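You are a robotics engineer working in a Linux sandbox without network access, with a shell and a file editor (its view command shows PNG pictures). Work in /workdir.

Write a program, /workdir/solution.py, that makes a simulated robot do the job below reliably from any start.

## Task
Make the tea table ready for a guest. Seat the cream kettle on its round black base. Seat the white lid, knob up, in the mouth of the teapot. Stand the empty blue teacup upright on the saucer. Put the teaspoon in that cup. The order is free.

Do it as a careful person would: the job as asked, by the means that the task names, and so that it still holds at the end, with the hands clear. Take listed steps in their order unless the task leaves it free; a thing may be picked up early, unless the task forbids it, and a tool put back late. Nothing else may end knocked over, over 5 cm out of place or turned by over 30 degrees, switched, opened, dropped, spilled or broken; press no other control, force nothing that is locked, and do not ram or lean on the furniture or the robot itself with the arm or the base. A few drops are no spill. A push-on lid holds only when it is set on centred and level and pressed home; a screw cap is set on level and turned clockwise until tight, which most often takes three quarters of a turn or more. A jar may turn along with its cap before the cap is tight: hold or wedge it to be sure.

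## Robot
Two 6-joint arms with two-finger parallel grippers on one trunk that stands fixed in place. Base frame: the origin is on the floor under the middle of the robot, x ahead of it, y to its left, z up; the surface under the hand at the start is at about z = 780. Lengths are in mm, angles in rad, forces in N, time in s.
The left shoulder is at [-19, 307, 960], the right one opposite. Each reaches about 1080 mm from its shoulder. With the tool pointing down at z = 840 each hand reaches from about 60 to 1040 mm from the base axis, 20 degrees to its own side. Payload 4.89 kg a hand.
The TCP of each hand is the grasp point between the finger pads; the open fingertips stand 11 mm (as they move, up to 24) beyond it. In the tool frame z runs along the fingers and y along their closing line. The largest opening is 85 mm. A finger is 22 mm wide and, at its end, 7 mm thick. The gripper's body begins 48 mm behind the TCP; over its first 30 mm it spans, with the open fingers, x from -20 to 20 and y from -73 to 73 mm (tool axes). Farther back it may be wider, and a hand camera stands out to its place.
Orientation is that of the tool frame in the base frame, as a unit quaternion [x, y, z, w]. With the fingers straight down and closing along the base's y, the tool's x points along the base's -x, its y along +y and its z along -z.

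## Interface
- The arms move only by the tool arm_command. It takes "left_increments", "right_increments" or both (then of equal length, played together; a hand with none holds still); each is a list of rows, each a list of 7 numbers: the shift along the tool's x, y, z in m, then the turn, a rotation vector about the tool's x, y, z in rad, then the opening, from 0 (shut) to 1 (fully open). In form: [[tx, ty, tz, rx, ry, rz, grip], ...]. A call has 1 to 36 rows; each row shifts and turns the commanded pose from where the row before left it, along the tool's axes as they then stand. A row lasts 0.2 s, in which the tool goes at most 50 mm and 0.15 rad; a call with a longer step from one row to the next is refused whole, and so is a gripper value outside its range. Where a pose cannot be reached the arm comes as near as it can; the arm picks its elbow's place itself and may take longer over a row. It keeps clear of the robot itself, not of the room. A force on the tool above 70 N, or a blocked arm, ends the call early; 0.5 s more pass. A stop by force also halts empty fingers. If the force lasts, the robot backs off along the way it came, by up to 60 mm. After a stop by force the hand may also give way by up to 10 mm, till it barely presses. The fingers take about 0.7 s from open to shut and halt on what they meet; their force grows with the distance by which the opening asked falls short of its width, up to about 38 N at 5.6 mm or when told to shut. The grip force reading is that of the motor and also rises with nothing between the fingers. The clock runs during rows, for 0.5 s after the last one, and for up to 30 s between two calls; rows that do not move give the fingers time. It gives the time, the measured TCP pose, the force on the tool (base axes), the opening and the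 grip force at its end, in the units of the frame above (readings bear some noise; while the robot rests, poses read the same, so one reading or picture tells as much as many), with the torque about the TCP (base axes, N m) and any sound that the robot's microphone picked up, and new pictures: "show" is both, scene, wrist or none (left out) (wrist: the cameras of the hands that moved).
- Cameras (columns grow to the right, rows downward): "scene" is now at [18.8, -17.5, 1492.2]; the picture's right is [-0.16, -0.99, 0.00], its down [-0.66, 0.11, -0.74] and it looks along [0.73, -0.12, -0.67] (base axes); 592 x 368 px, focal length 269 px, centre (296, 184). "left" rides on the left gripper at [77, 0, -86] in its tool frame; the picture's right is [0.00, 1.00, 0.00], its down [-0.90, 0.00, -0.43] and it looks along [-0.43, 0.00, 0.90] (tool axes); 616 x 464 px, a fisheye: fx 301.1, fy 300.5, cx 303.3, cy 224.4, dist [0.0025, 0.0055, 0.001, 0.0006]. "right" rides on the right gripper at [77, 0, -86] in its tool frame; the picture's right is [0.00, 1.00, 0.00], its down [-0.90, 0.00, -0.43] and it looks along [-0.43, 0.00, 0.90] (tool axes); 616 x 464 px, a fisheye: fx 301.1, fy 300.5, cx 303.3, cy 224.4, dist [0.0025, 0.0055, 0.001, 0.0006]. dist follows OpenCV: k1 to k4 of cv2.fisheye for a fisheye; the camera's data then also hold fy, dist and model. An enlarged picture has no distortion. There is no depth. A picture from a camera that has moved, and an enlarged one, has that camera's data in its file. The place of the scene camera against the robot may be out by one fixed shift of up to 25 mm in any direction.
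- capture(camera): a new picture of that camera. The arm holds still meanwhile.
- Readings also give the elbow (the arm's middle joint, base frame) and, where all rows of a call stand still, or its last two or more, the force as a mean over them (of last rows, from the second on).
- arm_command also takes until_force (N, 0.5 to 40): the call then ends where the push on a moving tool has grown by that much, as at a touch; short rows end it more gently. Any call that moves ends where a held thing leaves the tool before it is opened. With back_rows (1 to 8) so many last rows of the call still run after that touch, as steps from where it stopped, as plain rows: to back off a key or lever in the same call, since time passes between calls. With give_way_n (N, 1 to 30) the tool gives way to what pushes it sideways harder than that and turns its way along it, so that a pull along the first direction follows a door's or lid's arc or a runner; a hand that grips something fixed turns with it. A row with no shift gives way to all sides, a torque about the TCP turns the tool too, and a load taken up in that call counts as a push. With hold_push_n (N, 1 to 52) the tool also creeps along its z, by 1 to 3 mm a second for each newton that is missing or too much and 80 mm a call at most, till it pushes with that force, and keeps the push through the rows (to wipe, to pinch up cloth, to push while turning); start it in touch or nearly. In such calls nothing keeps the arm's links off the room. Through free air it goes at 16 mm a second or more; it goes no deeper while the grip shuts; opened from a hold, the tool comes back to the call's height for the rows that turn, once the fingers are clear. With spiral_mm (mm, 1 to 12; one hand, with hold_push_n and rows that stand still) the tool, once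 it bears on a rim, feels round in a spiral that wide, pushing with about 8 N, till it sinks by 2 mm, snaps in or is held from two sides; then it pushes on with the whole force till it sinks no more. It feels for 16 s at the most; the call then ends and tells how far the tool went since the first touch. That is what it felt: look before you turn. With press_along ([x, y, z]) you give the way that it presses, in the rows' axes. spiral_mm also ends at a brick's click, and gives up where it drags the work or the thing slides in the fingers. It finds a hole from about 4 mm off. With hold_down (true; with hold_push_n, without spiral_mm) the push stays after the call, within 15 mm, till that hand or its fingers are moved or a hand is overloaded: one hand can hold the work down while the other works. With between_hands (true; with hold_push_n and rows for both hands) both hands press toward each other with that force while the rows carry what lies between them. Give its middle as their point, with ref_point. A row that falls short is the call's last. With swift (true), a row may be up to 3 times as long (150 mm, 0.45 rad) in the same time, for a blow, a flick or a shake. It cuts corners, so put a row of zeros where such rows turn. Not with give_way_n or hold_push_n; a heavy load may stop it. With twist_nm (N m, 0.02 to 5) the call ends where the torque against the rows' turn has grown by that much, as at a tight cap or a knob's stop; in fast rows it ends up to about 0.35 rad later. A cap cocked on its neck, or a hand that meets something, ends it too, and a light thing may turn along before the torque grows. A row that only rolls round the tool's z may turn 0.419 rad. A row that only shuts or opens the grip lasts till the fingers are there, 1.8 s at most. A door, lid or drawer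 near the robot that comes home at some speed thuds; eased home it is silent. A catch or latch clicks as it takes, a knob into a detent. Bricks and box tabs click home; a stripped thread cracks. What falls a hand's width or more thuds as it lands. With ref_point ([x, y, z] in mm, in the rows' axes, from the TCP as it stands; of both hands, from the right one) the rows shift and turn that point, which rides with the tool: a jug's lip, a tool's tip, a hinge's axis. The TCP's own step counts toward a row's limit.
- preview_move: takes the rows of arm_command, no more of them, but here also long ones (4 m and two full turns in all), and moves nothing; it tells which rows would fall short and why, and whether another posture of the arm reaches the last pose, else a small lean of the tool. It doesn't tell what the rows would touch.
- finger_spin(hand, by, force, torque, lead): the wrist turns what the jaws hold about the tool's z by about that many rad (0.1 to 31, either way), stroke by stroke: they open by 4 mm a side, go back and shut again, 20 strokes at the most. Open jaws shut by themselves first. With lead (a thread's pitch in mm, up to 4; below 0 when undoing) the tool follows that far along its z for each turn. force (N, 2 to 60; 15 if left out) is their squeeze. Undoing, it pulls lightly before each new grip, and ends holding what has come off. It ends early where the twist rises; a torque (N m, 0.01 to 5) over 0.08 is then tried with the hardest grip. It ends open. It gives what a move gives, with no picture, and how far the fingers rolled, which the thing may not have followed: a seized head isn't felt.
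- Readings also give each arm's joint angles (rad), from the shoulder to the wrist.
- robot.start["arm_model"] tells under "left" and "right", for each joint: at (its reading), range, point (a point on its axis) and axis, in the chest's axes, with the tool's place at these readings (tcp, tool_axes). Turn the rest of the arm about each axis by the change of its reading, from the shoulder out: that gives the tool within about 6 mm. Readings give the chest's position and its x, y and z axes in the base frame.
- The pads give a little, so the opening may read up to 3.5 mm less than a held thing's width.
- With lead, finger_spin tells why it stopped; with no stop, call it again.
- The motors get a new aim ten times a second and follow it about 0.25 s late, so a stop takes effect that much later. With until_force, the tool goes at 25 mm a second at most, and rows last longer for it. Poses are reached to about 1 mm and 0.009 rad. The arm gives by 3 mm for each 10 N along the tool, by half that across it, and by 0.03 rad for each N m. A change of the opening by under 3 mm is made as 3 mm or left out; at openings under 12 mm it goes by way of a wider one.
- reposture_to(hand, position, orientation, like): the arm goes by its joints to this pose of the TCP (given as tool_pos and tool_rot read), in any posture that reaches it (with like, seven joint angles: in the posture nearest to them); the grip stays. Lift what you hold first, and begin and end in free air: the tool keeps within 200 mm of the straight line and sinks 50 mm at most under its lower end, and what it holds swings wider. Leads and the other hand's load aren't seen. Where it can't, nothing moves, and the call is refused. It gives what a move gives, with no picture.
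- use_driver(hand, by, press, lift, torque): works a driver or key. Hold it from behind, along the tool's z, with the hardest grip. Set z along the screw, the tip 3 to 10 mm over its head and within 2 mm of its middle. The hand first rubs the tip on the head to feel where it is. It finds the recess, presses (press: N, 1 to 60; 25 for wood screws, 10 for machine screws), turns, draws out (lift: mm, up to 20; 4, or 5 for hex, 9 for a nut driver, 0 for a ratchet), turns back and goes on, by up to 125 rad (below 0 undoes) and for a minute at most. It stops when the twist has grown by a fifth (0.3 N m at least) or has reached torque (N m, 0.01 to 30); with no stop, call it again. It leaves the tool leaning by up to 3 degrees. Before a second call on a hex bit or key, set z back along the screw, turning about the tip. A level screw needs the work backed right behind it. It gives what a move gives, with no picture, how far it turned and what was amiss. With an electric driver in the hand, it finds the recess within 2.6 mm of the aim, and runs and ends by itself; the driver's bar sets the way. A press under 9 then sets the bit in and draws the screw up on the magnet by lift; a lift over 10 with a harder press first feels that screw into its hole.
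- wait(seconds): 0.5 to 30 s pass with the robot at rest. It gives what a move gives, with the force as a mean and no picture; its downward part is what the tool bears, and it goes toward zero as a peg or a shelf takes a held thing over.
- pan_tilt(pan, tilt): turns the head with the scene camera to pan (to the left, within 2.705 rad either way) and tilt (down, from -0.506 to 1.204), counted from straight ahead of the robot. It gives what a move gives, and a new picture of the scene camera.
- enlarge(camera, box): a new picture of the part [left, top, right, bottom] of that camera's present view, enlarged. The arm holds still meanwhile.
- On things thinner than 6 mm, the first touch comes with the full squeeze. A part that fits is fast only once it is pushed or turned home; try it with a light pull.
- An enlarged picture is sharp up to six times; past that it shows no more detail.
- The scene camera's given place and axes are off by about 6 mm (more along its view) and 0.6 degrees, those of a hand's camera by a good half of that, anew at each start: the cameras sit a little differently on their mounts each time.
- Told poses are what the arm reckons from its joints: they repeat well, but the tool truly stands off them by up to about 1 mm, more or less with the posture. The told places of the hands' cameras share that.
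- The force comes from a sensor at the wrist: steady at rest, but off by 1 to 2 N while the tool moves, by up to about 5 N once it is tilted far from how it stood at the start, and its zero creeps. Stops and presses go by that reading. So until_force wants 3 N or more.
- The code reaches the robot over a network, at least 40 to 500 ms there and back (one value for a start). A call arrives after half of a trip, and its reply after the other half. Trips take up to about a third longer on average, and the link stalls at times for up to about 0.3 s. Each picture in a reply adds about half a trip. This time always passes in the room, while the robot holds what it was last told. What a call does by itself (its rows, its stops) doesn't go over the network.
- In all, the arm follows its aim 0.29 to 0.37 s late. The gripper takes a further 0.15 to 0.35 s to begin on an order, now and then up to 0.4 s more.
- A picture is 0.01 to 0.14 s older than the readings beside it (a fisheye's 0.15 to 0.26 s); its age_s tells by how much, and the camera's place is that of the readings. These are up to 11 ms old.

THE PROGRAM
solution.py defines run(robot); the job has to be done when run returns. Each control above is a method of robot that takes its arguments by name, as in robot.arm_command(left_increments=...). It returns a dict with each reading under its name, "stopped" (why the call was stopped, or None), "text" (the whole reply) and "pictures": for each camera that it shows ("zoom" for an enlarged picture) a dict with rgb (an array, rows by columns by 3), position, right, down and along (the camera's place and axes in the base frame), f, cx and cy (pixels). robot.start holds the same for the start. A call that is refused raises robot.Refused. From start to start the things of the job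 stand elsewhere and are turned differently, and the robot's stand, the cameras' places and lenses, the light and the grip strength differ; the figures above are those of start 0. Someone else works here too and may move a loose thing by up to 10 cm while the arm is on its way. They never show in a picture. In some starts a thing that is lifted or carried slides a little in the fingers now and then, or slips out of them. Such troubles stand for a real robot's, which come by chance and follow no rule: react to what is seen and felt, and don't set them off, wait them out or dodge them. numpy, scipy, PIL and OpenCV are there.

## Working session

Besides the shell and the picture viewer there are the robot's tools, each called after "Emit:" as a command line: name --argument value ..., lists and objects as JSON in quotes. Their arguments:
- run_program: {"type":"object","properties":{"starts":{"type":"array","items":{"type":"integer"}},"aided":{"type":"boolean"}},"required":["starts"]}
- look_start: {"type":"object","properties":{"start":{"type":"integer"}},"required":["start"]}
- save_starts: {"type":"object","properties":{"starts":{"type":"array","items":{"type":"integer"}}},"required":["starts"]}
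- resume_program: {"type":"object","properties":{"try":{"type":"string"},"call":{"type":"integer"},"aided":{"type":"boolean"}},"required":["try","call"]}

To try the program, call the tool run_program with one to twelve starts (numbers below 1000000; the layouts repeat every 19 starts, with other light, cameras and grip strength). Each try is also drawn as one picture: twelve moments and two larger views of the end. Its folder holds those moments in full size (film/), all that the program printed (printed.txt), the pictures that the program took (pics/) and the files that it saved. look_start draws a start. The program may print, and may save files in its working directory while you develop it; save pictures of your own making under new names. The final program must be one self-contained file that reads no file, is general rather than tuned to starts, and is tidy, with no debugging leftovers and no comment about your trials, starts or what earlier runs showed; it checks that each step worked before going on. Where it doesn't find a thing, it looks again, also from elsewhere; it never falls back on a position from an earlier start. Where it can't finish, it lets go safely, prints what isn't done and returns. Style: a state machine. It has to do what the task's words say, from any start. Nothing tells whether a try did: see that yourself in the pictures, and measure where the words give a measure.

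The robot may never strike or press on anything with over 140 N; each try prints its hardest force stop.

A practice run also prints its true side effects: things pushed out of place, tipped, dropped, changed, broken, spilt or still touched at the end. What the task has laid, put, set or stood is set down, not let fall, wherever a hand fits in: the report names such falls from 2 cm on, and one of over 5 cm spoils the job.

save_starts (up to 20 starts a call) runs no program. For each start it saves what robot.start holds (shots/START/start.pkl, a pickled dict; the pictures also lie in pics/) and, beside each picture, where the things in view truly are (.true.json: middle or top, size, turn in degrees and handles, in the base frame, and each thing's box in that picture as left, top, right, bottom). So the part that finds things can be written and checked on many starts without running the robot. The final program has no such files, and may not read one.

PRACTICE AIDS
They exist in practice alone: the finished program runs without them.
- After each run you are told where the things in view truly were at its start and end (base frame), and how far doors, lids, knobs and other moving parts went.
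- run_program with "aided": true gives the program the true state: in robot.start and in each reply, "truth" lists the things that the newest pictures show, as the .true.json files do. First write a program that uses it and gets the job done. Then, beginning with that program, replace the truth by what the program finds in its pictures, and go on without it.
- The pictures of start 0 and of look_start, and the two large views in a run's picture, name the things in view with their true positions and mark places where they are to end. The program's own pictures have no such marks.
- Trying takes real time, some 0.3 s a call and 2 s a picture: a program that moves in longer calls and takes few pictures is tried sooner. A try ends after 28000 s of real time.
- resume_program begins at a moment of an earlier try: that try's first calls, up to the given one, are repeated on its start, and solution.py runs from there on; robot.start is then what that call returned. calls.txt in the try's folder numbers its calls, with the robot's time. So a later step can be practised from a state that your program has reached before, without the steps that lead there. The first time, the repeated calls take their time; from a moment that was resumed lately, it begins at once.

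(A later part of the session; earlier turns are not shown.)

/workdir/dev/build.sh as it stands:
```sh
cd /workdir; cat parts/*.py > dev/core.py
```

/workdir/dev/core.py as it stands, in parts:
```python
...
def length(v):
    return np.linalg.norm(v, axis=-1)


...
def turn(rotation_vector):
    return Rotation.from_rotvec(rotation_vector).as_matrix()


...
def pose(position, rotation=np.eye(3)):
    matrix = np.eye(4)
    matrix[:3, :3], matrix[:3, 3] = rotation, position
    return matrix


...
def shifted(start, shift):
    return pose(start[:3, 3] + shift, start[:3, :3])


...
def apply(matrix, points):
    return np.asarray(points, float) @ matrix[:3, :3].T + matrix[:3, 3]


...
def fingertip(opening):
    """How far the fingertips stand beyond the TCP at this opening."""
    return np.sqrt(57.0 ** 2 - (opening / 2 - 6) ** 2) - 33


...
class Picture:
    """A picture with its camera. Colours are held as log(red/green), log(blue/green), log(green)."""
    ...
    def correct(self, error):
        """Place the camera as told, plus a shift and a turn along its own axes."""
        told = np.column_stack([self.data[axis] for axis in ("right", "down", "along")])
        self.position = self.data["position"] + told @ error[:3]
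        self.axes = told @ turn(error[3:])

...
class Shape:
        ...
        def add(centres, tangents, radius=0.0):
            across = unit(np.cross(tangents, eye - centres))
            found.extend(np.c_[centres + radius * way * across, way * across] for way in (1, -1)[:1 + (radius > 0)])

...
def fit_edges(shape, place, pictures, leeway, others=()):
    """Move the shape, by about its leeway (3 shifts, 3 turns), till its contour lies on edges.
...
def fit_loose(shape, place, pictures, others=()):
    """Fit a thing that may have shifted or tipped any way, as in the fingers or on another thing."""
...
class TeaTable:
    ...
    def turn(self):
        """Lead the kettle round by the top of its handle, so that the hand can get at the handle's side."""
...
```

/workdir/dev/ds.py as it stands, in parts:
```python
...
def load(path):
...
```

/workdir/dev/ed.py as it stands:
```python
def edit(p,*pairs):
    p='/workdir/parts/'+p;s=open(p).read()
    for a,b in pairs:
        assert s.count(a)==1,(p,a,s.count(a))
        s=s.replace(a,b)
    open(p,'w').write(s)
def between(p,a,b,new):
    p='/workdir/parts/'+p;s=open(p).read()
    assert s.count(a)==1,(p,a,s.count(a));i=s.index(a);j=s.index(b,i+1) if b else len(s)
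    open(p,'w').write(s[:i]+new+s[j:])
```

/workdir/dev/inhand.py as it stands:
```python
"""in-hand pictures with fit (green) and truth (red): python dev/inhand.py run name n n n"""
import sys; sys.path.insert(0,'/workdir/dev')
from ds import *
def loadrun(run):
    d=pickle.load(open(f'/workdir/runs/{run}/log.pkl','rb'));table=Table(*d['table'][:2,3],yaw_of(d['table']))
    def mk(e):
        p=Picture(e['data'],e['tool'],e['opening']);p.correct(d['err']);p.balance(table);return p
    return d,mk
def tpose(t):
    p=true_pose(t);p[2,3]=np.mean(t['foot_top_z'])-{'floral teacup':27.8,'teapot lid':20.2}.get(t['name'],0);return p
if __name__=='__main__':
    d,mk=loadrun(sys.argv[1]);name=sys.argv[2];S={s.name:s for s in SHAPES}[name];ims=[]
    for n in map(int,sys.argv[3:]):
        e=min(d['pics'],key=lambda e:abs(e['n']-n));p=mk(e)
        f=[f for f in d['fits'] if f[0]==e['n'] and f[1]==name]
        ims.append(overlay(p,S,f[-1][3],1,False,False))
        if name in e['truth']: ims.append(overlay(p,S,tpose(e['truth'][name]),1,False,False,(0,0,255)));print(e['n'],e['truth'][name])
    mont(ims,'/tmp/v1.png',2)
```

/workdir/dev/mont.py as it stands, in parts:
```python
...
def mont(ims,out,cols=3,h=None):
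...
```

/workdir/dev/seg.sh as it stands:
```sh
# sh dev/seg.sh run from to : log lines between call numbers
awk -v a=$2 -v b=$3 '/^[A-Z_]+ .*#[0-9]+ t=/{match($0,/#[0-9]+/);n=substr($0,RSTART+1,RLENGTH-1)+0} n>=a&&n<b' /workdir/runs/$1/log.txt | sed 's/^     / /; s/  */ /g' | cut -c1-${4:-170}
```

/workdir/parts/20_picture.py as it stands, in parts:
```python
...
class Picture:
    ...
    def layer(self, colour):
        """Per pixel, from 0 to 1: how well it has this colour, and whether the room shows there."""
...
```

View /tmp/v1.png

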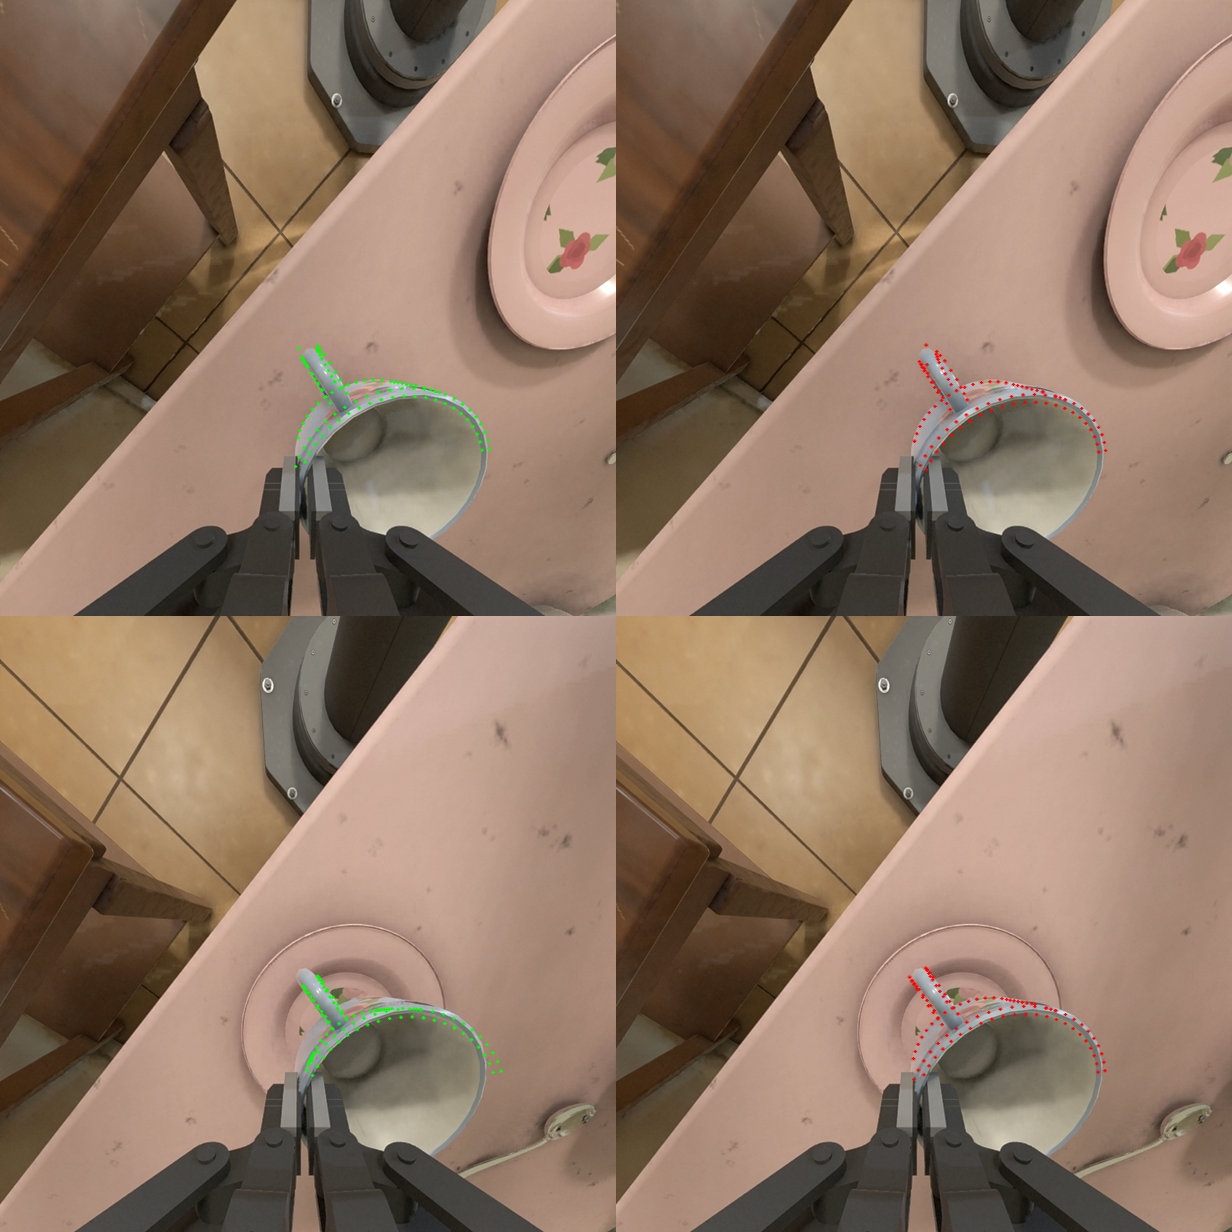

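```bash
cd /workdir && sh dev/seg.sh 024_start113 28 39 140; sh dev/seg.sh 024_start113 76 120 140 | grep -v "fit \(cup\|saucer\|lid\|teapot\|full\)\|find cup"; sh dev/seg.sh 024_start115 95 110 140
```

```text
APPROACH cup #28 t=48
 #29 opening 26: w 26.4 ff 0 F [ 1.1 -0.1 -0.2]->[ 1.1 0.1 -0.1] tool [ 525.1 -66.4 1080.3]
 find cup 0.84 [ 804.1 -393.5] z0.0 yaw137 tilt0.0 TRUE [ 804.9 -394.6] z0 yaw136 tilt0
 fit cup 0.87 [ 804.1 -393.5] z0.0 yaw137 tilt0.0 d[0.4 0.4 0. ] TRUE [ 804.9 -394.6] z0 yaw136 tilt0
 fit cup 0.85 [ 804.1 -393.5] z0.0 yaw137 tilt0.0 d[-0. 0. 0.] TRUE [ 804.9 -394.6] z0 yaw136 tilt0
GRASP cup #32 t=55
 #36 opening 0: w 0.0 ff 34 F [0.6 0.2 0.3]->[ 0.7 0.3 -0.1] tool [ 814.5 -352.8 901.1]
grasp: the fingers missed the cup
RECOVER cup #36 t=62
PUT_DOWN cup #36 t=62
 #37 opening 26: w 25.9 ff 0 F [ 0.7 0.3 -0.1]->[ 0.7 0.3 -0.1] tool [ 814.5 -352.8 901.1]
CHOOSE cup #38 t=67
LOOK cup #38 t=67
 find cup 0.95 [ 754.2 -385. ] z0.0 yaw137 tilt0.0 TRUE [ 755.1 -386.5] z0 yaw137 tilt0
 fit cup 0.18 [ 809.7 -389.5] z0.0 yaw136 tilt0.0 d[5.6 4. 0. ] TRUE [ 755.1 -386.5] z0 yaw137 tilt0
 fit cup 0.96 [ 754.2 -385. ] z0.0 yaw137 tilt0.0 d[-0. -0. 0.] TRUE [ 755.1 -386.5] z0 yaw137 tilt0
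 fit lid 0.97 [ 838.2 -217.4] z0.0 yaw0 tilt0.0 d[0.3 0.1 0. ] TRUE [ 839. -218.] z0 yaw64 tilt0
 find saucer 0.66 [502.8 -83.5] z0.0 yaw0 tilt0.0 TRUE [503. -83.] z0 yaw57 tilt0
 fit saucer 0.82 [502.8 -83.5] z0.0 yaw0 tilt0.0 d[-0.1 0.1 0. ] TRUE [503. -83.] z0 yaw57 tilt0
 fit saucer 0.83 [502.8 -83.5] z0.0 yaw0 tilt0.0 d[ 0. -0. 0.] TRUE [503. -83.] z0 yaw57 tilt0
APPROACH spoon #76 t=122
 #77 opening 30: w 30.1 ff 0 F [ 0.7 0. -0.1]->[ 0.4 0.1 -0.2] tool [ 517.4 -54.3 1091.6]
 find spoon 0.74 [ 803.8 -128.3] z0.0 yaw-134 tilt0.0 TRUE [ 804.9 -129.1] z0 yaw-135 tilt0
 fit spoon 0.95 [ 804.3 -128.4] z0.0 yaw-134 tilt0.0 d[ 0.2 -0.1 0. ] TRUE [ 804.9 -129.1] z0 yaw-135 tilt0
 fit spoon 0.91 [ 803.9 -128.5] z0.0 yaw-134 tilt0.0 d[ 0.2 -0.1 0. ] TRUE [ 804.9 -129.1] z0 yaw-135 tilt0
GRASP spoon #80 t=132
 #84 opening 0: w 0.0 ff 32 F [ 0.4 -0.1 -0.6]->[0. 0.1 0.3] tool [ 736.7 -198.4 868. ]
grasp: the fingers missed the spoon
RECOVER spoon #84 t=139
PUT_DOWN spoon #84 t=139
 #85 opening 30: w 30.1 ff 0 F [0. 0.1 0.3]->[ 0.5 0.1 -0.9] tool [ 736.7 -198.4 868. ]
CHOOSE spoon #86 t=144
LOOK spoon #86 t=144
 find spoon 0.83 [ 804.4 -128.6] z0.0 yaw-135 tilt0.0 TRUE [ 804.9 -129.1] z0 yaw-135 tilt0
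 fit spoon 0.88 [ 804.5 -128.4] z0.0 yaw-135 tilt0.0 d[0.2 0. 0. ] TRUE [ 804.9 -129.1] z0 yaw-135 tilt0
 fit spoon 0.91 [ 804.7 -128.2] z0.0 yaw-135 tilt0.0 d[0.3 0.4 0. ] TRUE [ 804.9 -129.1] z0 yaw-135 tilt0
APPROACH spoon #92 t=154
 #93 opening 30: w 30.1 ff 0 F [ 1.1 0.6 -0.2]->[ 1. 0.6 -0.1] tool [ 517.6 -56.1 1093.6]
 find spoon 0.82 [ 804.2 -128.7] z0.0 yaw-134 tilt0.0 TRUE [ 804.9 -129.1] z0 yaw-135 tilt0
 fit spoon 0.95 [ 804.2 -128.7] z0.0 yaw-134 tilt0.0 d[-0.5 -0.4 0. ] TRUE [ 804.9 -129.1] z0 yaw-135 tilt0
 fit spoon 0.95 [ 804. -128.7] z0.0 yaw-134 tilt0.0 d[-0.2 -0. 0. ] TRUE [ 804.9 -129.1] z0 yaw-135 tilt0
GRASP spoon #96 t=163
 #100 opening 0: w 0.0 ff 32 F [ 0.6 0.3 -0.9]->[0.2 0.3 2.1] tool [ 737.1 -199.3 867.9]
grasp: the fingers missed the spoon
RECOVER spoon #100 t=170
PUT_DOWN spoon #100 t=170
 #101 opening 30: w 30.1 ff 0 F [0.2 0.3 2.1]->[1.6 0. 1.7] tool [ 737.1 -199.4 867.6]
CHOOSE spoon #102 t=175
LOOK spoon #102 t=175
 find spoon 0.83 [ 795.2 -119.8] z0.0 yaw-137 tilt0.0 TRUE [ 796.1 -120.3] z0 yaw-137 tilt0
 fit spoon 0.54 [ 796.1 -121.5] z0.0 yaw-133 tilt0.0 d[-8.1 7.2 0. ] TRUE [ 796.1 -120.3] z0 yaw-137 tilt0
 fit spoon 0.91 [ 795.3 -119.7] z0.0 yaw-137 tilt0.0 d[0.2 0. 0. ] TRUE [ 796.1 -120.3] z0 yaw-137 tilt0
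APPROACH spoon #108 t=186
 #109 opening 30: w 30.1 ff 0 F [ 0.6 0.6 -0.2]->[ 0.7 0.5 -0.4] tool [ 517.5 -53.9 1091.1]
 find spoon 0.83 [ 795.4 -119.6] z0.0 yaw-138 tilt0.0 TRUE [ 796.1 -120.3] z0 yaw-137 tilt0
 fit spoon 0.92 [ 795.4 -119.6] z0.0 yaw-138 tilt0.0 d[0.1 0.2 0. ] TRUE [ 796.1 -120.3] z0 yaw-137 tilt0
 fit spoon 0.90 [ 795.4 -119.6] z0.0 yaw-138 tilt0.0 d[-0. -0. 0.] TRUE [ 796.1 -120.3] z0 yaw-137 tilt0
GRASP spoon #112 t=194
 #116 opening 0: w 8.3 ff 42 F [1.1 0.7 0. ]->[ 0.8 0.4 -0.3] tool [ 732.9 -177.5 866.6]
 loose spoon 0.92 [ 795.6 -120. ] z27.8 yaw-138 tilt0.8 d[0.3 0.1 3.1] TRUE [ 795.7 -119.9] z25 yaw-138 tilt0
CARRY spoon #119 t=205
GRASP lid #95 t=170
 #99 opening 0: w 19.6 ff 26 F [-0.2 -0.3 -0.2]->[-0.3 -0.4 -0.4] tool [ 797.8 -395.1 890.1]
 loose lid 0.92 [ 801.5 -395.2] z24.5 yaw0 tilt1.7 d[ 0.6 -0.2 -0.1] TRUE [ 802. -395.] z25 yaw116 tilt0
CARRY lid #102 t=181
 #103 stopped: stopped in row 7 (right hand): the held thing left the tool; the commanded pose is now the measured one [[0.5, -1.3, -0.6]]
carry: a move was cut short (stopped in row 7 (right hand): the held thing left the tool; the commanded pose is now the measured one)
RECOVER lid #103 t=184
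PUT_DOWN lid #104 t=185
 #105 opening 44: w 44.4 ff 0 F [ 0.3 -0.8 -0.5]->[ 0.4 -0.8 -0.6] tool [ 790.5 -237.3 919.5]
CHOOSE lid #106 t=190
LOOK lid #106 t=190
 find lid 0.93 [ 794.8 -296. ] z0.0 yaw0 tilt0.0 TRUE [ 794. -296.] z0 yaw114 tilt0
 fit lid 0.13 [ 793.5 -242.6] z0.0 yaw-0 tilt0.0 d[-0.8 -5.1 0. ] TRUE [ 794. -296.] z0 yaw114 tilt0
 fit lid 0.94 [ 794.7 -296.1] z0.0 yaw0 tilt0.0 d[-0. -0. 0.] TRUE [ 794. -296.] z0 yaw114 tilt0
 find teapot 0.71 [782. 22.7] z0.0 yaw-59 tilt0.0 TRUE [781.5 23.4] z0 yaw-60 tilt0
 fit teapot 0.82 [782. 22.7] z0.0 yaw-59 tilt0.0 d[-0.1 -0.4 0. ] TRUE [781.5 23.4] z0 yaw-60 tilt0
 fit teapot 0.81 [782. 22.7] z0.0 yaw-59 tilt0.0 d[0. 0. 0.] TRUE [781.5 23.4] z0 yaw-60 tilt0
 fit full cup 0.97 [501.3 64.3] z0.0 yaw0 tilt0.0 d[-0.1 -0.5 0. ] 
```

```bash
cd /workdir && cat > /tmp/h1.py <<'E'
import sys,glob,re; sys.path.insert(0,'/workdir/dev')
from inhand import *
np.set_printoptions(precision=1,suppress=True,linewidth=170)
S={s.name:s for s in SHAPES}
out=[]
for run in sorted(glob.glob('/workdir/runs/024*'))+['/workdir/runs/021_start14']:
    run=run.split('/')[-1]
    try: d,mk=loadrun(run)
    except Exception as e: print(run,e);continue
    for e in d['pics']:
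        if e['opening']>33: continue
        f=[f for f in d['fits'] if f[0]==e['n'] and f[1] in('cup','lid','spoon','kettle')]
        if not f or f[0][1] not in e['truth'] or (f[0][1]!='kettle' and e['opening']>24): continue
        out.append(dict(run=run,e=e,name=f[0][1],prior=f[0][2],fit=f[0][3],err=d['err'],table=d['table']))
pickle.dump(out,open('/workdir/dev/inhand.pkl','wb'))
for o in out:
    e=o['e'];p=Picture(e['data'],e['tool'],e['opening']);p.correct(o['err']);sh=S[o['name']]
    T=tpose(e['truth'][o['name']]);mid=lambda P:apply(P,sh.middle*UP)
    near=fit_edges(sh,o['prior'],[p],[3,3,3,.03,.03,.03]);far=fit_loose(sh,o['prior'],[p])
    if o['name'] in('cup','lid'): print(o['run'][-3:],e['n'],o['name'],'prior',mid(o['prior'])-mid(T),f'near {near[1]:.2f}',mid(near[0])-mid(T),f'far {far[1]:.2f}',mid(far[0])-mid(T))
    else: print(o['run'][-3:],e['n'],o['name'],f'near {near[1]:.2f}',mid(near[0])-mid(o['prior']),f'far {far[1]:.2f}',mid(far[0])-mid(o['prior']))
E
python /tmp/h1.py
```

```text
107 39 cup prior [ 1.  -2.9  1.4] near 0.96 [ 0.  -1.2 -0. ] far 0.91 [ 0.  -0.7  0.3]
107 42 cup prior [ 0.  -0.4 -0.2] near 0.96 [ 0.4 -0.2 -0.3] far 0.97 [ 0.3 -0.1 -0.2]
107 49 cup prior [ 0.5 -1.   0.3] near 0.96 [ 0.5 -1.2 -0.2] far 0.93 [ 0.5 -1.3 -0.3]
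107 71 spoon near 1.00 [-0.8 -0.3  0.9] far 0.95 [-0.8 -0.3  1.5]
107 74 spoon near 0.93 [0.3 0.1 0.2] far 0.86 [ 4.3  2.  -3.4]
107 81 spoon near 0.64 [0.2 0.4 0.2] far 0.78 [-2.7 -0.6  6.4]
107 101 lid prior [-0.8 -0.4  1. ] near 0.80 [-1.1 -0.8  0.1] far 0.87 [-0.8 -0.5  0.1]
107 104 lid prior [-0.7  0.1  0. ] near 0.81 [-1.3 -0.4 -0. ] far 0.85 [-1.6 -0.5 -0. ]
107 109 lid prior [-0.6 -0.2 -0.5] near 0.84 [ 0.3 -0.5 -0.9] far 0.84 [ 0.9 -0.6 -1.7]
107 153 kettle near 0.88 [ 0.9 -0.9  0.4] far 0.89 [ 1.4 -1.2  0.4]
107 156 kettle near 0.88 [-0.4  0.3 -0. ] far 0.90 [-0.6  0.3 -0. ]
107 162 kettle near 0.92 [0.2 0.1 0.2] far 0.91 [0.3 0.1 0.2]
110 39 cup prior [0.  3.  0.5] near 0.93 [ 0.4  0.9 -0.8] far 0.95 [ 0.5  0.4 -0.4]
110 42 cup prior [ 1.1 -0.2  0.3] near 0.93 [ 0.9 -0.4 -0.1] far 0.93 [ 0.9 -0.4 -0.1]
110 49 cup prior [ 0.4 -0.4 -0.5] near 0.95 [ 0.6 -0.1 -0.2] far 0.93 [ 0.5  0.  -0.3]
110 89 spoon near 0.86 [ 0.9 -2.1 -0.1] far 0.89 [ 0.9 -2.5 -0.3]
110 92 spoon near 0.91 [ 0.4 -0.1  0.2] far 0.89 [  7.5   4.6 -12.4]
110 95 spoon near 0.93 [-0.3  0.  -0.8] far 0.93 [-0.3 -0.  -0.9]
110 102 spoon near 0.83 [ 0.4  0.  -0. ] far 0.89 [ 2.8  1.4 -0. ]
110 124 lid prior [-0.2 -0.4  0.4] near 0.86 [-0.4 -0.8  0.2] far 0.88 [-0.3 -0.8  0. ]
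110 127 lid prior [-0.2 -0.9 -0.1] near 0.86 [-0.5 -1.  -0.3] far 0.86 [-0.7 -1.1 -0.3]
110 134 lid prior [-0.1 -0.8 -0.2] near 0.81 [ 0.  -0.3 -0.1] far 0.82 [-0.  -0.3 -0.2]
110 176 kettle near 0.88 [0.8 0.4 0. ] far 0.87 [0.9 0.4 0. ]
110 179 kettle near 0.90 [-0.1 -0.2  0.2] far 0.89 [-0.3 -0.2  0.2]
110 184 kettle near 0.88 [-0.1  0.2  0.1] far 0.87 [-0.2  0.3  0.1]
112 38 cup prior [-0.5  1.7  1.3] near 0.82 [-0.9 -0.5 -0.2] far 0.87 [-0.8 -0.5  0. ]
112 41 cup prior [-1.   0.1 -0.1] near 0.83 [-0.8 -0.3 -0.3] far 0.83 [5.2 4.5 4.1]
112 47 cup prior [6.7 4.5 0. ] near 0.75 [ 4.5  4.  -1.2] far 0.85 [  6.    7.6 -12.1]
112 68 spoon near 1.00 [0.2 0.7 1.5] far 0.86 [-0.9  0.5 -3.8]
112 71 spoon near 0.82 [ 1.  -0.5  1.3] far 0.89 [ 1.  -0.3  1.9]
112 78 spoon near 0.93 [-0.4  0.1  0.4] far 0.93 [-0.5  0.3  0.7]
112 100 lid prior [ 0.1  0.1 -0.3] near 0.88 [ 0.  -0.4  0.2] far 0.88 [-0.  -0.4  0.3]
112 103 lid prior [ 0.6 -1.   1.1] near 0.88 [ 0.3 -0.9  0.3] far 0.87 [ 0.4 -0.9  0.2]
112 110 lid prior [-0.1 -0.8  0.6] near 0.77 [ 0.6 -0.6  0.2] far 0.72 [ 0.3 -0.6  0.2]
112 151 kettle near 0.90 [ 0.5 -0.3  1.2] far 0.92 [ 0.8 -0.3  1.3]
112 154 kettle near 0.83 [ 0.2 -0.1 -0.2] far 0.84 [-0.4  0.1 -0.2]
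112 160 kettle near 0.82 [ 0.2  0.  -0.3] far 0.84 [-0.3  0.2 -0.3]
113 55 cup prior [-0.4  3.5  2.5] near 0.81 [-1.2  1.4 -0.3] far 0.86 [-1.2  1.1  0.1]
113 58 cup prior [-1.   0.4 -0.7] near 0.88 [-0.7  0.3 -0.6] far 0.88 [-0.5  0.4 -1.1]
113 65 cup prior [-0.1  0.6 -0.9] near 0.87 [-0.1  0.4 -1.1] far 0.88 [-0.1  0.3 -1.1]
113 119 spoon near 0.90 [0.5 0.6 1.5] far 0.92 [0.2 0.2 3.1]
113 122 spoon near 0.96 [-0.3 -0.2 -0. ] far 0.86 [-2.3 -1.3 -2.9]
113 129 spoon near 0.88 [ 0.5 -0.   0.7] far 0.98 [1.6 0.8 2.6]
113 149 lid prior [-0.8  0.9 -0.2] near 0.88 [-1.1  0.9 -0.6] far 0.88 [-1.2  0.9 -0.6]
113 152 lid prior [-1.4  0.7 -0.4] near 0.91 [-1.8  0.9 -0.5] far 0.90 [-1.9  0.8 -0.4]
113 157 lid prior [-1.   0.4 -0.7] near 0.89 [-0.3  0.8 -1. ] far 0.89 [-0.2  0.9 -1.3]
113 180 kettle near 0.95 [ 0.   0.1 -0.5] far 0.94 [ 0.1  0.  -0.5]
113 183 kettle near 0.95 [-0.3 -0.3  0.2] far 0.94 [-0.3 -0.4  0.2]
113 188 kettle near 0.92 [ 0.2  0.2 -0. ] far 0.92 [ 0.3  0.2 -0. ]
115 39 cup prior [ 1.  -2.2  1.7] near 0.99 [ 0.2 -0.5  0.2] far 1.00 [ 0.2 -0.2  0.4]
115 42 cup prior [ 1.  -0.3 -0.2] near 0.99 [ 1.  -0.2 -0.5] far 0.99 [ 0.9 -0.1 -0.4]
115 48 cup prior [-0.3 -0.  -0.4] near 0.96 [ 0.1 -0.1 -0.2] far 0.96 [ 0.1 -0.1 -0.1]
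115 70 spoon near 0.86 [ 0.4 -0.4  1.1] far 0.98 [-0.6 -1.9 -5.9]
115 73 spoon near 0.93 [-0.1  0.  -0.3] far 0.95 [ 0.8 -0.5 -0.6]
115 80 spoon near 0.93 [-0.4  0.2 -0.1] far 0.93 [-0.4  0.3 -0.1]
115 102 lid prior [-0.9 -0.1 -0.3] near 0.89 [ 0.1 -0.2 -0.1] far 0.92 [ 0.2 -0.1 -0.4]
115 123 lid prior [-0.8  0.3 -0.8] near 0.90 [-0.2  0.7 -0.4] far 0.93 [-0.2  0.7 -0.7]
115 126 lid prior [-0.4 -0.5 -0.4] near 0.90 [-0.4 -0.3  0. ] far 0.89 [-0.4 -0.3 -0.1]
115 132 lid prior [-0.4  0.3 -0.2] near 0.83 [ 0.1  0.7 -0.6] far 0.83 [ 0.5  1.  -1. ]
115 174 kettle near 0.91 [0.2 0.3 0.4] far 0.91 [0.4 0.3 0.4]
115 177 kettle near 0.88 [-0.3 -0.1 -0.2] far 0.85 [-0.4 -0.  -0.2]
115 183 kettle near 0.88 [-0.1  0.2  0.3] far 0.90 [-0.1  0.2  0.3]
t14 37 cup prior [ 1.5 -3.8  0.7] near 0.93 [ 0.  -2.2 -1.1] far 0.93 [-0.3 -1.5 -0.4]
t14 40 cup prior [-0.4 -0.7  0.3] near 0.97 [-0.2 -0.8  0.3] far 0.96 [-0.3 -0.7  0.3]
t14 47 cup prior [ 0.6 -1.4 -0.5] near 0.97 [ 0.3 -1.2 -1. ] far 0.99 [ 0.4 -1.3 -1.1]
t14 69 lid prior [-1.4 -1.4  0.1] near 0.83 [-0.7 -1.2 -0.8] far 0.86 [-0.6 -1.2 -1. ]
t14 72 lid prior [-0.2 -1.4 -0.3] near 0.86 [-0.6 -1.5 -0.8] far 0.85 [-0.8 -1.6 -0.8]
t14 79 lid prior [-0.7 -1.  -0.6] near 0.76 [-1.1 -1.2  0. ] far 0.77 [-1.3 -1.2  0.1]
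```

```bash
cd /workdir && cat > /tmp/h2.py <<'E'
import sys,glob,re; sys.path.insert(0,'/workdir/dev')
from inhand import *
S={s.name:s for s in SHAPES}
out=pickle.load(open('/workdir/dev/inhand.pkl','rb'));R=[]
for o in out:
    e=o['e'];p=Picture(e['data'],e['tool'],e['opening']);p.correct(o['err']);sh=S[o['name']]
    if (o['run'][-3:],e['n']) in (('112',47),('107',81),('110',95),('110',102),('112',71),('112',78)): continue
    T=fit_edges(sh,o['prior'],[p],[3,3,3,.03,.03,.03])[0]
    G=e['tool']@pose([0,0,18])
    for kind,P in [('0',T)]+[(f'z{z}',shifted(T,z*UP)) for z in (4,8,14,20)]+[(f'r{r}',G@pose([0,0,0],turn([0,r,0]))@np.linalg.inv(G)@T) for r in (.1,-.2,.35)]:
        near=fit_edges(sh,P,[p],[3,3,3,.03,.03,.03]);far=fit_loose(sh,P,[p])
        R.append((o['name'],kind,near[1],length((near[0]-T)[:3,3]),far[1],length((far[0]-T)[:3,3])))
pickle.dump(R,open('/tmp/h2.pkl','wb'))
E
time OMP_NUM_THREADS=1 python /tmp/h2.py; cat > /tmp/h3.py <<'E'
import pickle,numpy as np
R=pickle.load(open('/tmp/h2.pkl','rb'))
for name in ('cup','spoon','lid','kettle'):
    print(name)
    for kind in dict.fromkeys(r[1] for r in R):
        a=np.array([r[2:] for r in R if r[:2]==(name,kind)])
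        s=f'  {kind:6s} near share {a[:,0].min():.2f}-{a[:,0].max():.2f}'
        for m in (-1,.05,.1,.15):
            e=np.where(a[:,2]>a[:,0]+m,a[:,3],a[:,1]);s+=f' | {m}: {e.mean():.1f} max {e.max():.1f}'
        print(s)
E
python /tmp/h3.py
```

```text
cup
  0      near share 0.83-0.99 | -1: 0.7 max 4.3 | 0.05: 0.2 max 0.7 | 0.1: 0.2 max 0.7 | 0.15: 0.2 max 0.7
  z4     near share 0.79-0.99 | -1: 1.1 max 2.5 | 0.05: 1.8 max 2.4 | 0.1: 1.8 max 2.4 | 0.15: 1.8 max 2.4
  z8     near share 0.69-0.96 | -1: 2.4 max 12.6 | 0.05: 3.4 max 12.6 | 0.1: 4.2 max 12.6 | 0.15: 4.3 max 5.6
  z14    near share 0.56-0.80 | -1: 3.8 max 11.6 | 0.05: 3.8 max 11.6 | 0.1: 4.6 max 11.6 | 0.15: 4.5 max 10.0
  z20    near share 0.27-0.53 | -1: 2.7 max 19.8 | 0.05: 2.7 max 19.8 | 0.1: 2.7 max 19.8 | 0.15: 2.7 max 19.8
  r0.1   near share 0.66-0.89 | -1: 0.7 max 2.7 | 0.05: 0.7 max 2.7 | 0.1: 1.0 max 2.7 | 0.15: 2.0 max 3.6
  r-0.2  near share 0.62-0.86 | -1: 5.3 max 16.6 | 0.05: 5.0 max 13.8 | 0.1: 5.4 max 13.7 | 0.15: 7.6 max 13.7
  r0.35  near share 0.40-0.62 | -1: 2.4 max 6.1 | 0.05: 2.4 max 6.1 | 0.1: 2.4 max 6.1 | 0.15: 2.4 max 6.1
spoon
  0      near share 0.91-0.98 | -1: 3.9 max 15.1 | 0.05: 0.5 max 1.2 | 0.1: 0.5 max 1.2 | 0.15: 0.5 max 1.2
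  z4     near share 0.82-1.00 | -1: 1.7 max 3.1 | 0.05: 2.5 max 3.3 | 0.1: 2.5 max 3.3 | 0.15: 2.6 max 3.3
  z8     near share 0.74-0.91 | -1: 4.0 max 10.8 | 0.05: 4.7 max 10.8 | 0.1: 5.1 max 10.8 | 0.15: 4.8 max 7.8
  z14    near share 0.47-0.82 | -1: 5.1 max 10.3 | 0.05: 5.1 max 10.3 | 0.1: 5.2 max 12.1 | 0.15: 5.2 max 12.1
  z20    near share 0.37-0.58 | -1: 4.3 max 8.4 | 0.05: 4.3 max 8.4 | 0.1: 4.3 max 8.4 | 0.15: 4.3 max 8.4
  r0.1   near share 0.75-0.98 | -1: 2.8 max 5.4 | 0.05: 4.1 max 6.8 | 0.1: 4.6 max 6.8 | 0.15: 4.9 max 6.8
  r-0.2  near share 0.70-0.91 | -1: 9.4 max 16.2 | 0.05: 9.7 max 16.2 | 0.1: 10.0 max 16.2 | 0.15: 12.8 max 16.2
  r0.35  near share 0.39-0.69 | -1: 8.5 max 17.2 | 0.05: 8.5 max 17.2 | 0.1: 8.5 max 17.2 | 0.15: 8.5 max 17.2
lid
  0      near share 0.77-0.92 | -1: 0.7 max 2.8 | 0.05: 0.3 max 2.8 | 0.1: 0.2 max 0.4 | 0.15: 0.2 max 0.4
  z4     near share 0.75-0.92 | -1: 0.5 max 1.1 | 0.05: 0.5 max 1.5 | 0.1: 0.5 max 1.5 | 0.15: 0.5 max 1.5
  z8     near share 0.36-0.93 | -1: 0.6 max 1.6 | 0.05: 0.7 max 1.6 | 0.1: 0.7 max 1.6 | 0.15: 0.8 max 1.8
  z14    near share 0.17-0.61 | -1: 0.8 max 5.1 | 0.05: 0.8 max 5.1 | 0.1: 0.8 max 5.1 | 0.15: 0.8 max 5.1
  z20    near share 0.13-0.41 | -1: 1.7 max 16.0 | 0.05: 1.7 max 16.0 | 0.1: 1.7 max 16.0 | 0.15: 1.7 max 16.0
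  r0.1   near share 0.67-0.91 | -1: 1.7 max 10.6 | 0.05: 2.7 max 10.6 | 0.1: 2.6 max 3.5 | 0.15: 2.8 max 3.5
  r-0.2  near share 0.52-0.78 | -1: 1.6 max 7.4 | 0.05: 1.6 max 7.4 | 0.1: 1.7 max 6.3 | 0.15: 2.8 max 8.5
  r0.35  near share 0.47-0.67 | -1: 2.9 max 11.8 | 0.05: 2.9 max 11.8 | 0.1: 3.2 max 12.4 | 0.15: 3.6 max 12.4
kettle
  0      near share 0.81-0.94 | -1: 0.4 max 1.0 | 0.05: 0.2 max 0.6 | 0.1: 0.2 max 0.6 | 0.15: 0.2 max 0.6
  z4     near share 0.81-0.94 | -1: 0.3 max 1.0 | 0.05: 0.3 max 0.7 | 0.1: 0.3 max 0.7 | 0.15: 0.3 max 0.7
  z8     near share 0.45-0.53 | -1: 0.3 max 1.0 | 0.05: 0.3 max 1.0 | 0.1: 0.3 max 1.0 | 0.15: 0.3 max 1.0
  z14    near share 0.25-0.46 | -1: 0.3 max 1.0 | 0.05: 0.3 max 1.0 | 0.1: 0.3 max 1.0 | 0.15: 0.3 max 1.0
  z20    near share 0.24-0.37 | -1: 0.3 max 0.9 | 0.05: 0.3 max 0.9 | 0.1: 0.3 max 0.9 | 0.15: 0.3 max 0.9
  r0.1   near share 0.48-0.55 | -1: 0.6 max 1.7 | 0.05: 0.6 max 1.7 | 0.1: 0.6 max 1.7 | 0.15: 0.6 max 1.7
  r-0.2  near share 0.44-0.62 | -1: 0.6 max 1.1 | 0.05: 0.6 max 1.1 | 0.1: 0.6 max 1.1 | 0.15: 0.6 max 1.1
  r0.35  near share 0.25-0.35 | -1: 45.1 max 50.0 | 0.05: 45.1 max 50.0 | 0.1: 45.1 max 50.0 | 0.15: 51.8 max 61.1
real	1m6.496s
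user	1m6.371s
sys	0m0.116s
```

```bash
cd /workdir && PYTHONPATH=dev python - <<'E'
from ed import *
between('20_picture.py','        if self.tool is not None:\n            eye, local','        return seen','''        if self.tool is not None:
            eye, local = (apply(np.linalg.inv(self.tool), p) for p in (self.position, points))
            rays, tip = local - eye, fingertip(self.opening) + 3
            for x, reach in ((13.0, tip), (-11.0, tip), (22.0, -12.0), (-20.0, tip - 40)):
                share = (x - eye[0]) / np.minimum(rays[..., 0], -1e-6)
                out, z = np.abs(eye[1] + share * rays[..., 1]) - self.opening / 2, eye[2] + share * rays[..., 2]
                beside = (out < -3) & (z > -28) | (out > np.maximum(21 + 0.25 * (tip - z), 3 * (tip - z - 22)))
                seen &= (share > 1) | (z > reach) | beside
''')
E
sh dev/build.sh; cat > /tmp/h4.py <<'E'
import sys; sys.path.insert(0,'/workdir/dev')
from inhand import *
d,mk=loadrun('024_start112');ims=[];seen=set()
for e in d['pics']:
    k=round(e['opening']/8)
    if k in seen or e['data']['f']>480: continue
    seen.add(k);p=mk(e);im=p.data['rgb'][...,::-1].copy();m=p.layer('grey')[...,1]<.5
    if m.mean()<.03: seen.discard(k);continue
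    im[m]=im[m]*.7+np.array([0,70,0]);cv2.putText(im,f"{e['opening']:.0f}",(5,30),0,1,(0,255,255),2);ims.append(cv2.resize(im,(600,600))[330:]);print(e['opening'],e['data']['f'])
mont(ims,'/tmp/v1.png',2)
E
python /tmp/h4.py
```

```text
85.0 312.0
26.4 283.4
4.4 283.4
3.2 283.4
30.0 283.4
44.5 283.4
19.6 283.4
```

View /tmp/v1.png

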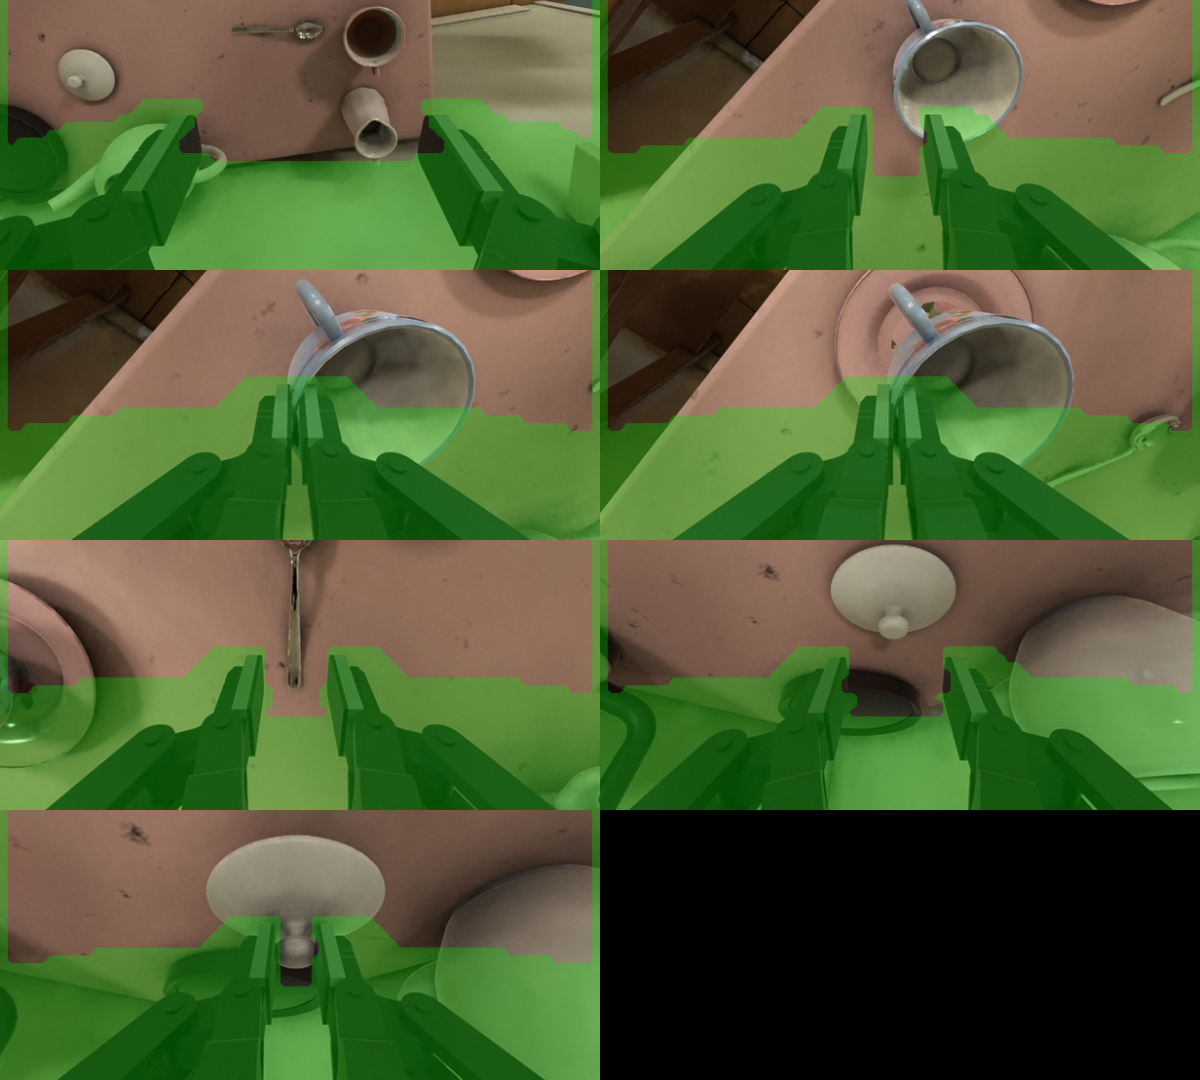

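```bash
cd /workdir && PYTHONPATH=dev python - <<'E'
from ed import *
between('20_picture.py','        if self.tool is not None:\n            eye, local','    def pinkness','''        if self.tool is None:
            return seen
        eye, local = (apply(np.linalg.inv(self.tool), p) for p in (self.position, points))
        rays, tip, free = local - eye, fingertip(self.opening) + 3, True
        for x, reach in ((22.0, -12.0), (-11.0, tip), (13.0, tip)):
            share = (x - eye[0]) / np.minimum(rays[..., 0], -1e-6)
            out, z = np.abs(eye[1] + share * rays[..., 1]) - self.opening / 2, eye[2] + share * rays[..., 2]
            free &= (share > 1) | (z > reach) | ((out < -3) & (z > -28))
        return seen & (free | ((out > 15 + 0.3 * (tip - z)) & (z > tip - 42)))

''')
E
sh dev/build.sh; python /tmp/h4.py >/dev/null;  OMP_NUM_THREADS=1 python /tmp/h2.py; python /tmp/h3.py | head -28
```

```text
cup
  0      near share 0.84-0.92 | -1: 0.7 max 2.6 | 0.05: 0.3 max 1.0 | 0.1: 0.3 max 1.0 | 0.15: 0.3 max 1.0
  z4     near share 0.83-0.92 | -1: 1.0 max 2.6 | 0.05: 1.3 max 2.1 | 0.1: 1.3 max 2.1 | 0.15: 1.3 max 2.1
  z8     near share 0.72-0.92 | -1: 1.3 max 2.4 | 0.05: 2.3 max 3.6 | 0.1: 2.6 max 4.6 | 0.15: 3.2 max 4.6
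  z14    near share 0.49-0.68 | -1: 1.6 max 5.2 | 0.05: 1.6 max 5.2 | 0.1: 1.6 max 5.2 | 0.15: 1.6 max 5.2
  z20    near share 0.28-0.53 | -1: 1.3 max 2.9 | 0.05: 1.3 max 2.9 | 0.1: 1.3 max 2.9 | 0.15: 1.3 max 2.9
  r0.1   near share 0.68-0.81 | -1: 0.8 max 3.4 | 0.05: 0.9 max 3.4 | 0.1: 1.5 max 3.4 | 0.15: 2.4 max 3.5
  r-0.2  near share 0.62-0.80 | -1: 3.9 max 14.7 | 0.05: 4.0 max 14.7 | 0.1: 4.0 max 14.7 | 0.15: 4.6 max 14.7
  r0.35  near share 0.39-0.58 | -1: 2.6 max 5.8 | 0.05: 2.6 max 5.8 | 0.1: 2.6 max 5.8 | 0.15: 2.6 max 5.8
spoon
  0      near share 0.91-0.98 | -1: 3.9 max 15.1 | 0.05: 0.5 max 1.2 | 0.1: 0.5 max 1.2 | 0.15: 0.5 max 1.2
  z4     near share 0.82-1.00 | -1: 1.7 max 3.1 | 0.05: 2.5 max 3.3 | 0.1: 2.5 max 3.3 | 0.15: 2.6 max 3.3
  z8     near share 0.74-0.91 | -1: 4.0 max 10.8 | 0.05: 4.7 max 10.8 | 0.1: 5.1 max 10.8 | 0.15: 4.8 max 7.8
  z14    near share 0.47-0.82 | -1: 5.1 max 10.3 | 0.05: 5.1 max 10.3 | 0.1: 5.2 max 12.1 | 0.15: 5.2 max 12.1
  z20    near share 0.37-0.58 | -1: 4.3 max 8.4 | 0.05: 4.3 max 8.4 | 0.1: 4.3 max 8.4 | 0.15: 4.3 max 8.4
  r0.1   near share 0.75-0.98 | -1: 2.8 max 5.4 | 0.05: 4.1 max 6.8 | 0.1: 4.6 max 6.8 | 0.15: 4.9 max 6.8
  r-0.2  near share 0.70-0.91 | -1: 9.4 max 16.2 | 0.05: 9.7 max 16.2 | 0.1: 10.0 max 16.2 | 0.15: 12.8 max 16.2
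  r0.35  near share 0.39-0.69 | -1: 8.5 max 17.2 | 0.05: 8.5 max 17.2 | 0.1: 8.5 max 17.2 | 0.15: 8.5 max 17.2
lid
  0      near share 0.76-0.93 | -1: 0.4 max 1.6 | 0.05: 0.1 max 0.5 | 0.1: 0.1 max 0.5 | 0.15: 0.1 max 0.5
  z4     near share 0.72-0.93 | -1: 0.4 max 1.6 | 0.05: 0.5 max 1.3 | 0.1: 0.5 max 1.3 | 0.15: 0.5 max 1.3
  z8     near share 0.32-0.93 | -1: 0.4 max 0.9 | 0.05: 0.6 max 1.3 | 0.1: 0.6 max 1.3 | 0.15: 0.6 max 1.3
  z14    near share 0.20-0.52 | -1: 0.6 max 4.9 | 0.05: 0.6 max 4.9 | 0.1: 0.6 max 4.9 | 0.15: 0.6 max 4.9
  z20    near share 0.07-0.34 | -1: 1.3 max 12.5 | 0.05: 1.3 max 12.5 | 0.1: 1.3 max 12.5 | 0.15: 1.3 max 12.5
  r0.1   near share 0.59-0.91 | -1: 1.0 max 2.2 | 0.05: 1.3 max 2.5 | 0.1: 2.3 max 3.2 | 0.15: 2.5 max 3.4
  r-0.2  near share 0.56-0.73 | -1: 1.0 max 2.0 | 0.05: 1.0 max 2.0 | 0.1: 1.4 max 7.8 | 0.15: 2.0 max 8.6
  r0.35  near share 0.41-0.63 | -1: 2.1 max 11.0 | 0.05: 2.1 max 11.0 | 0.1: 2.4 max 11.3 | 0.15: 3.0 max 13.1
kettle
```

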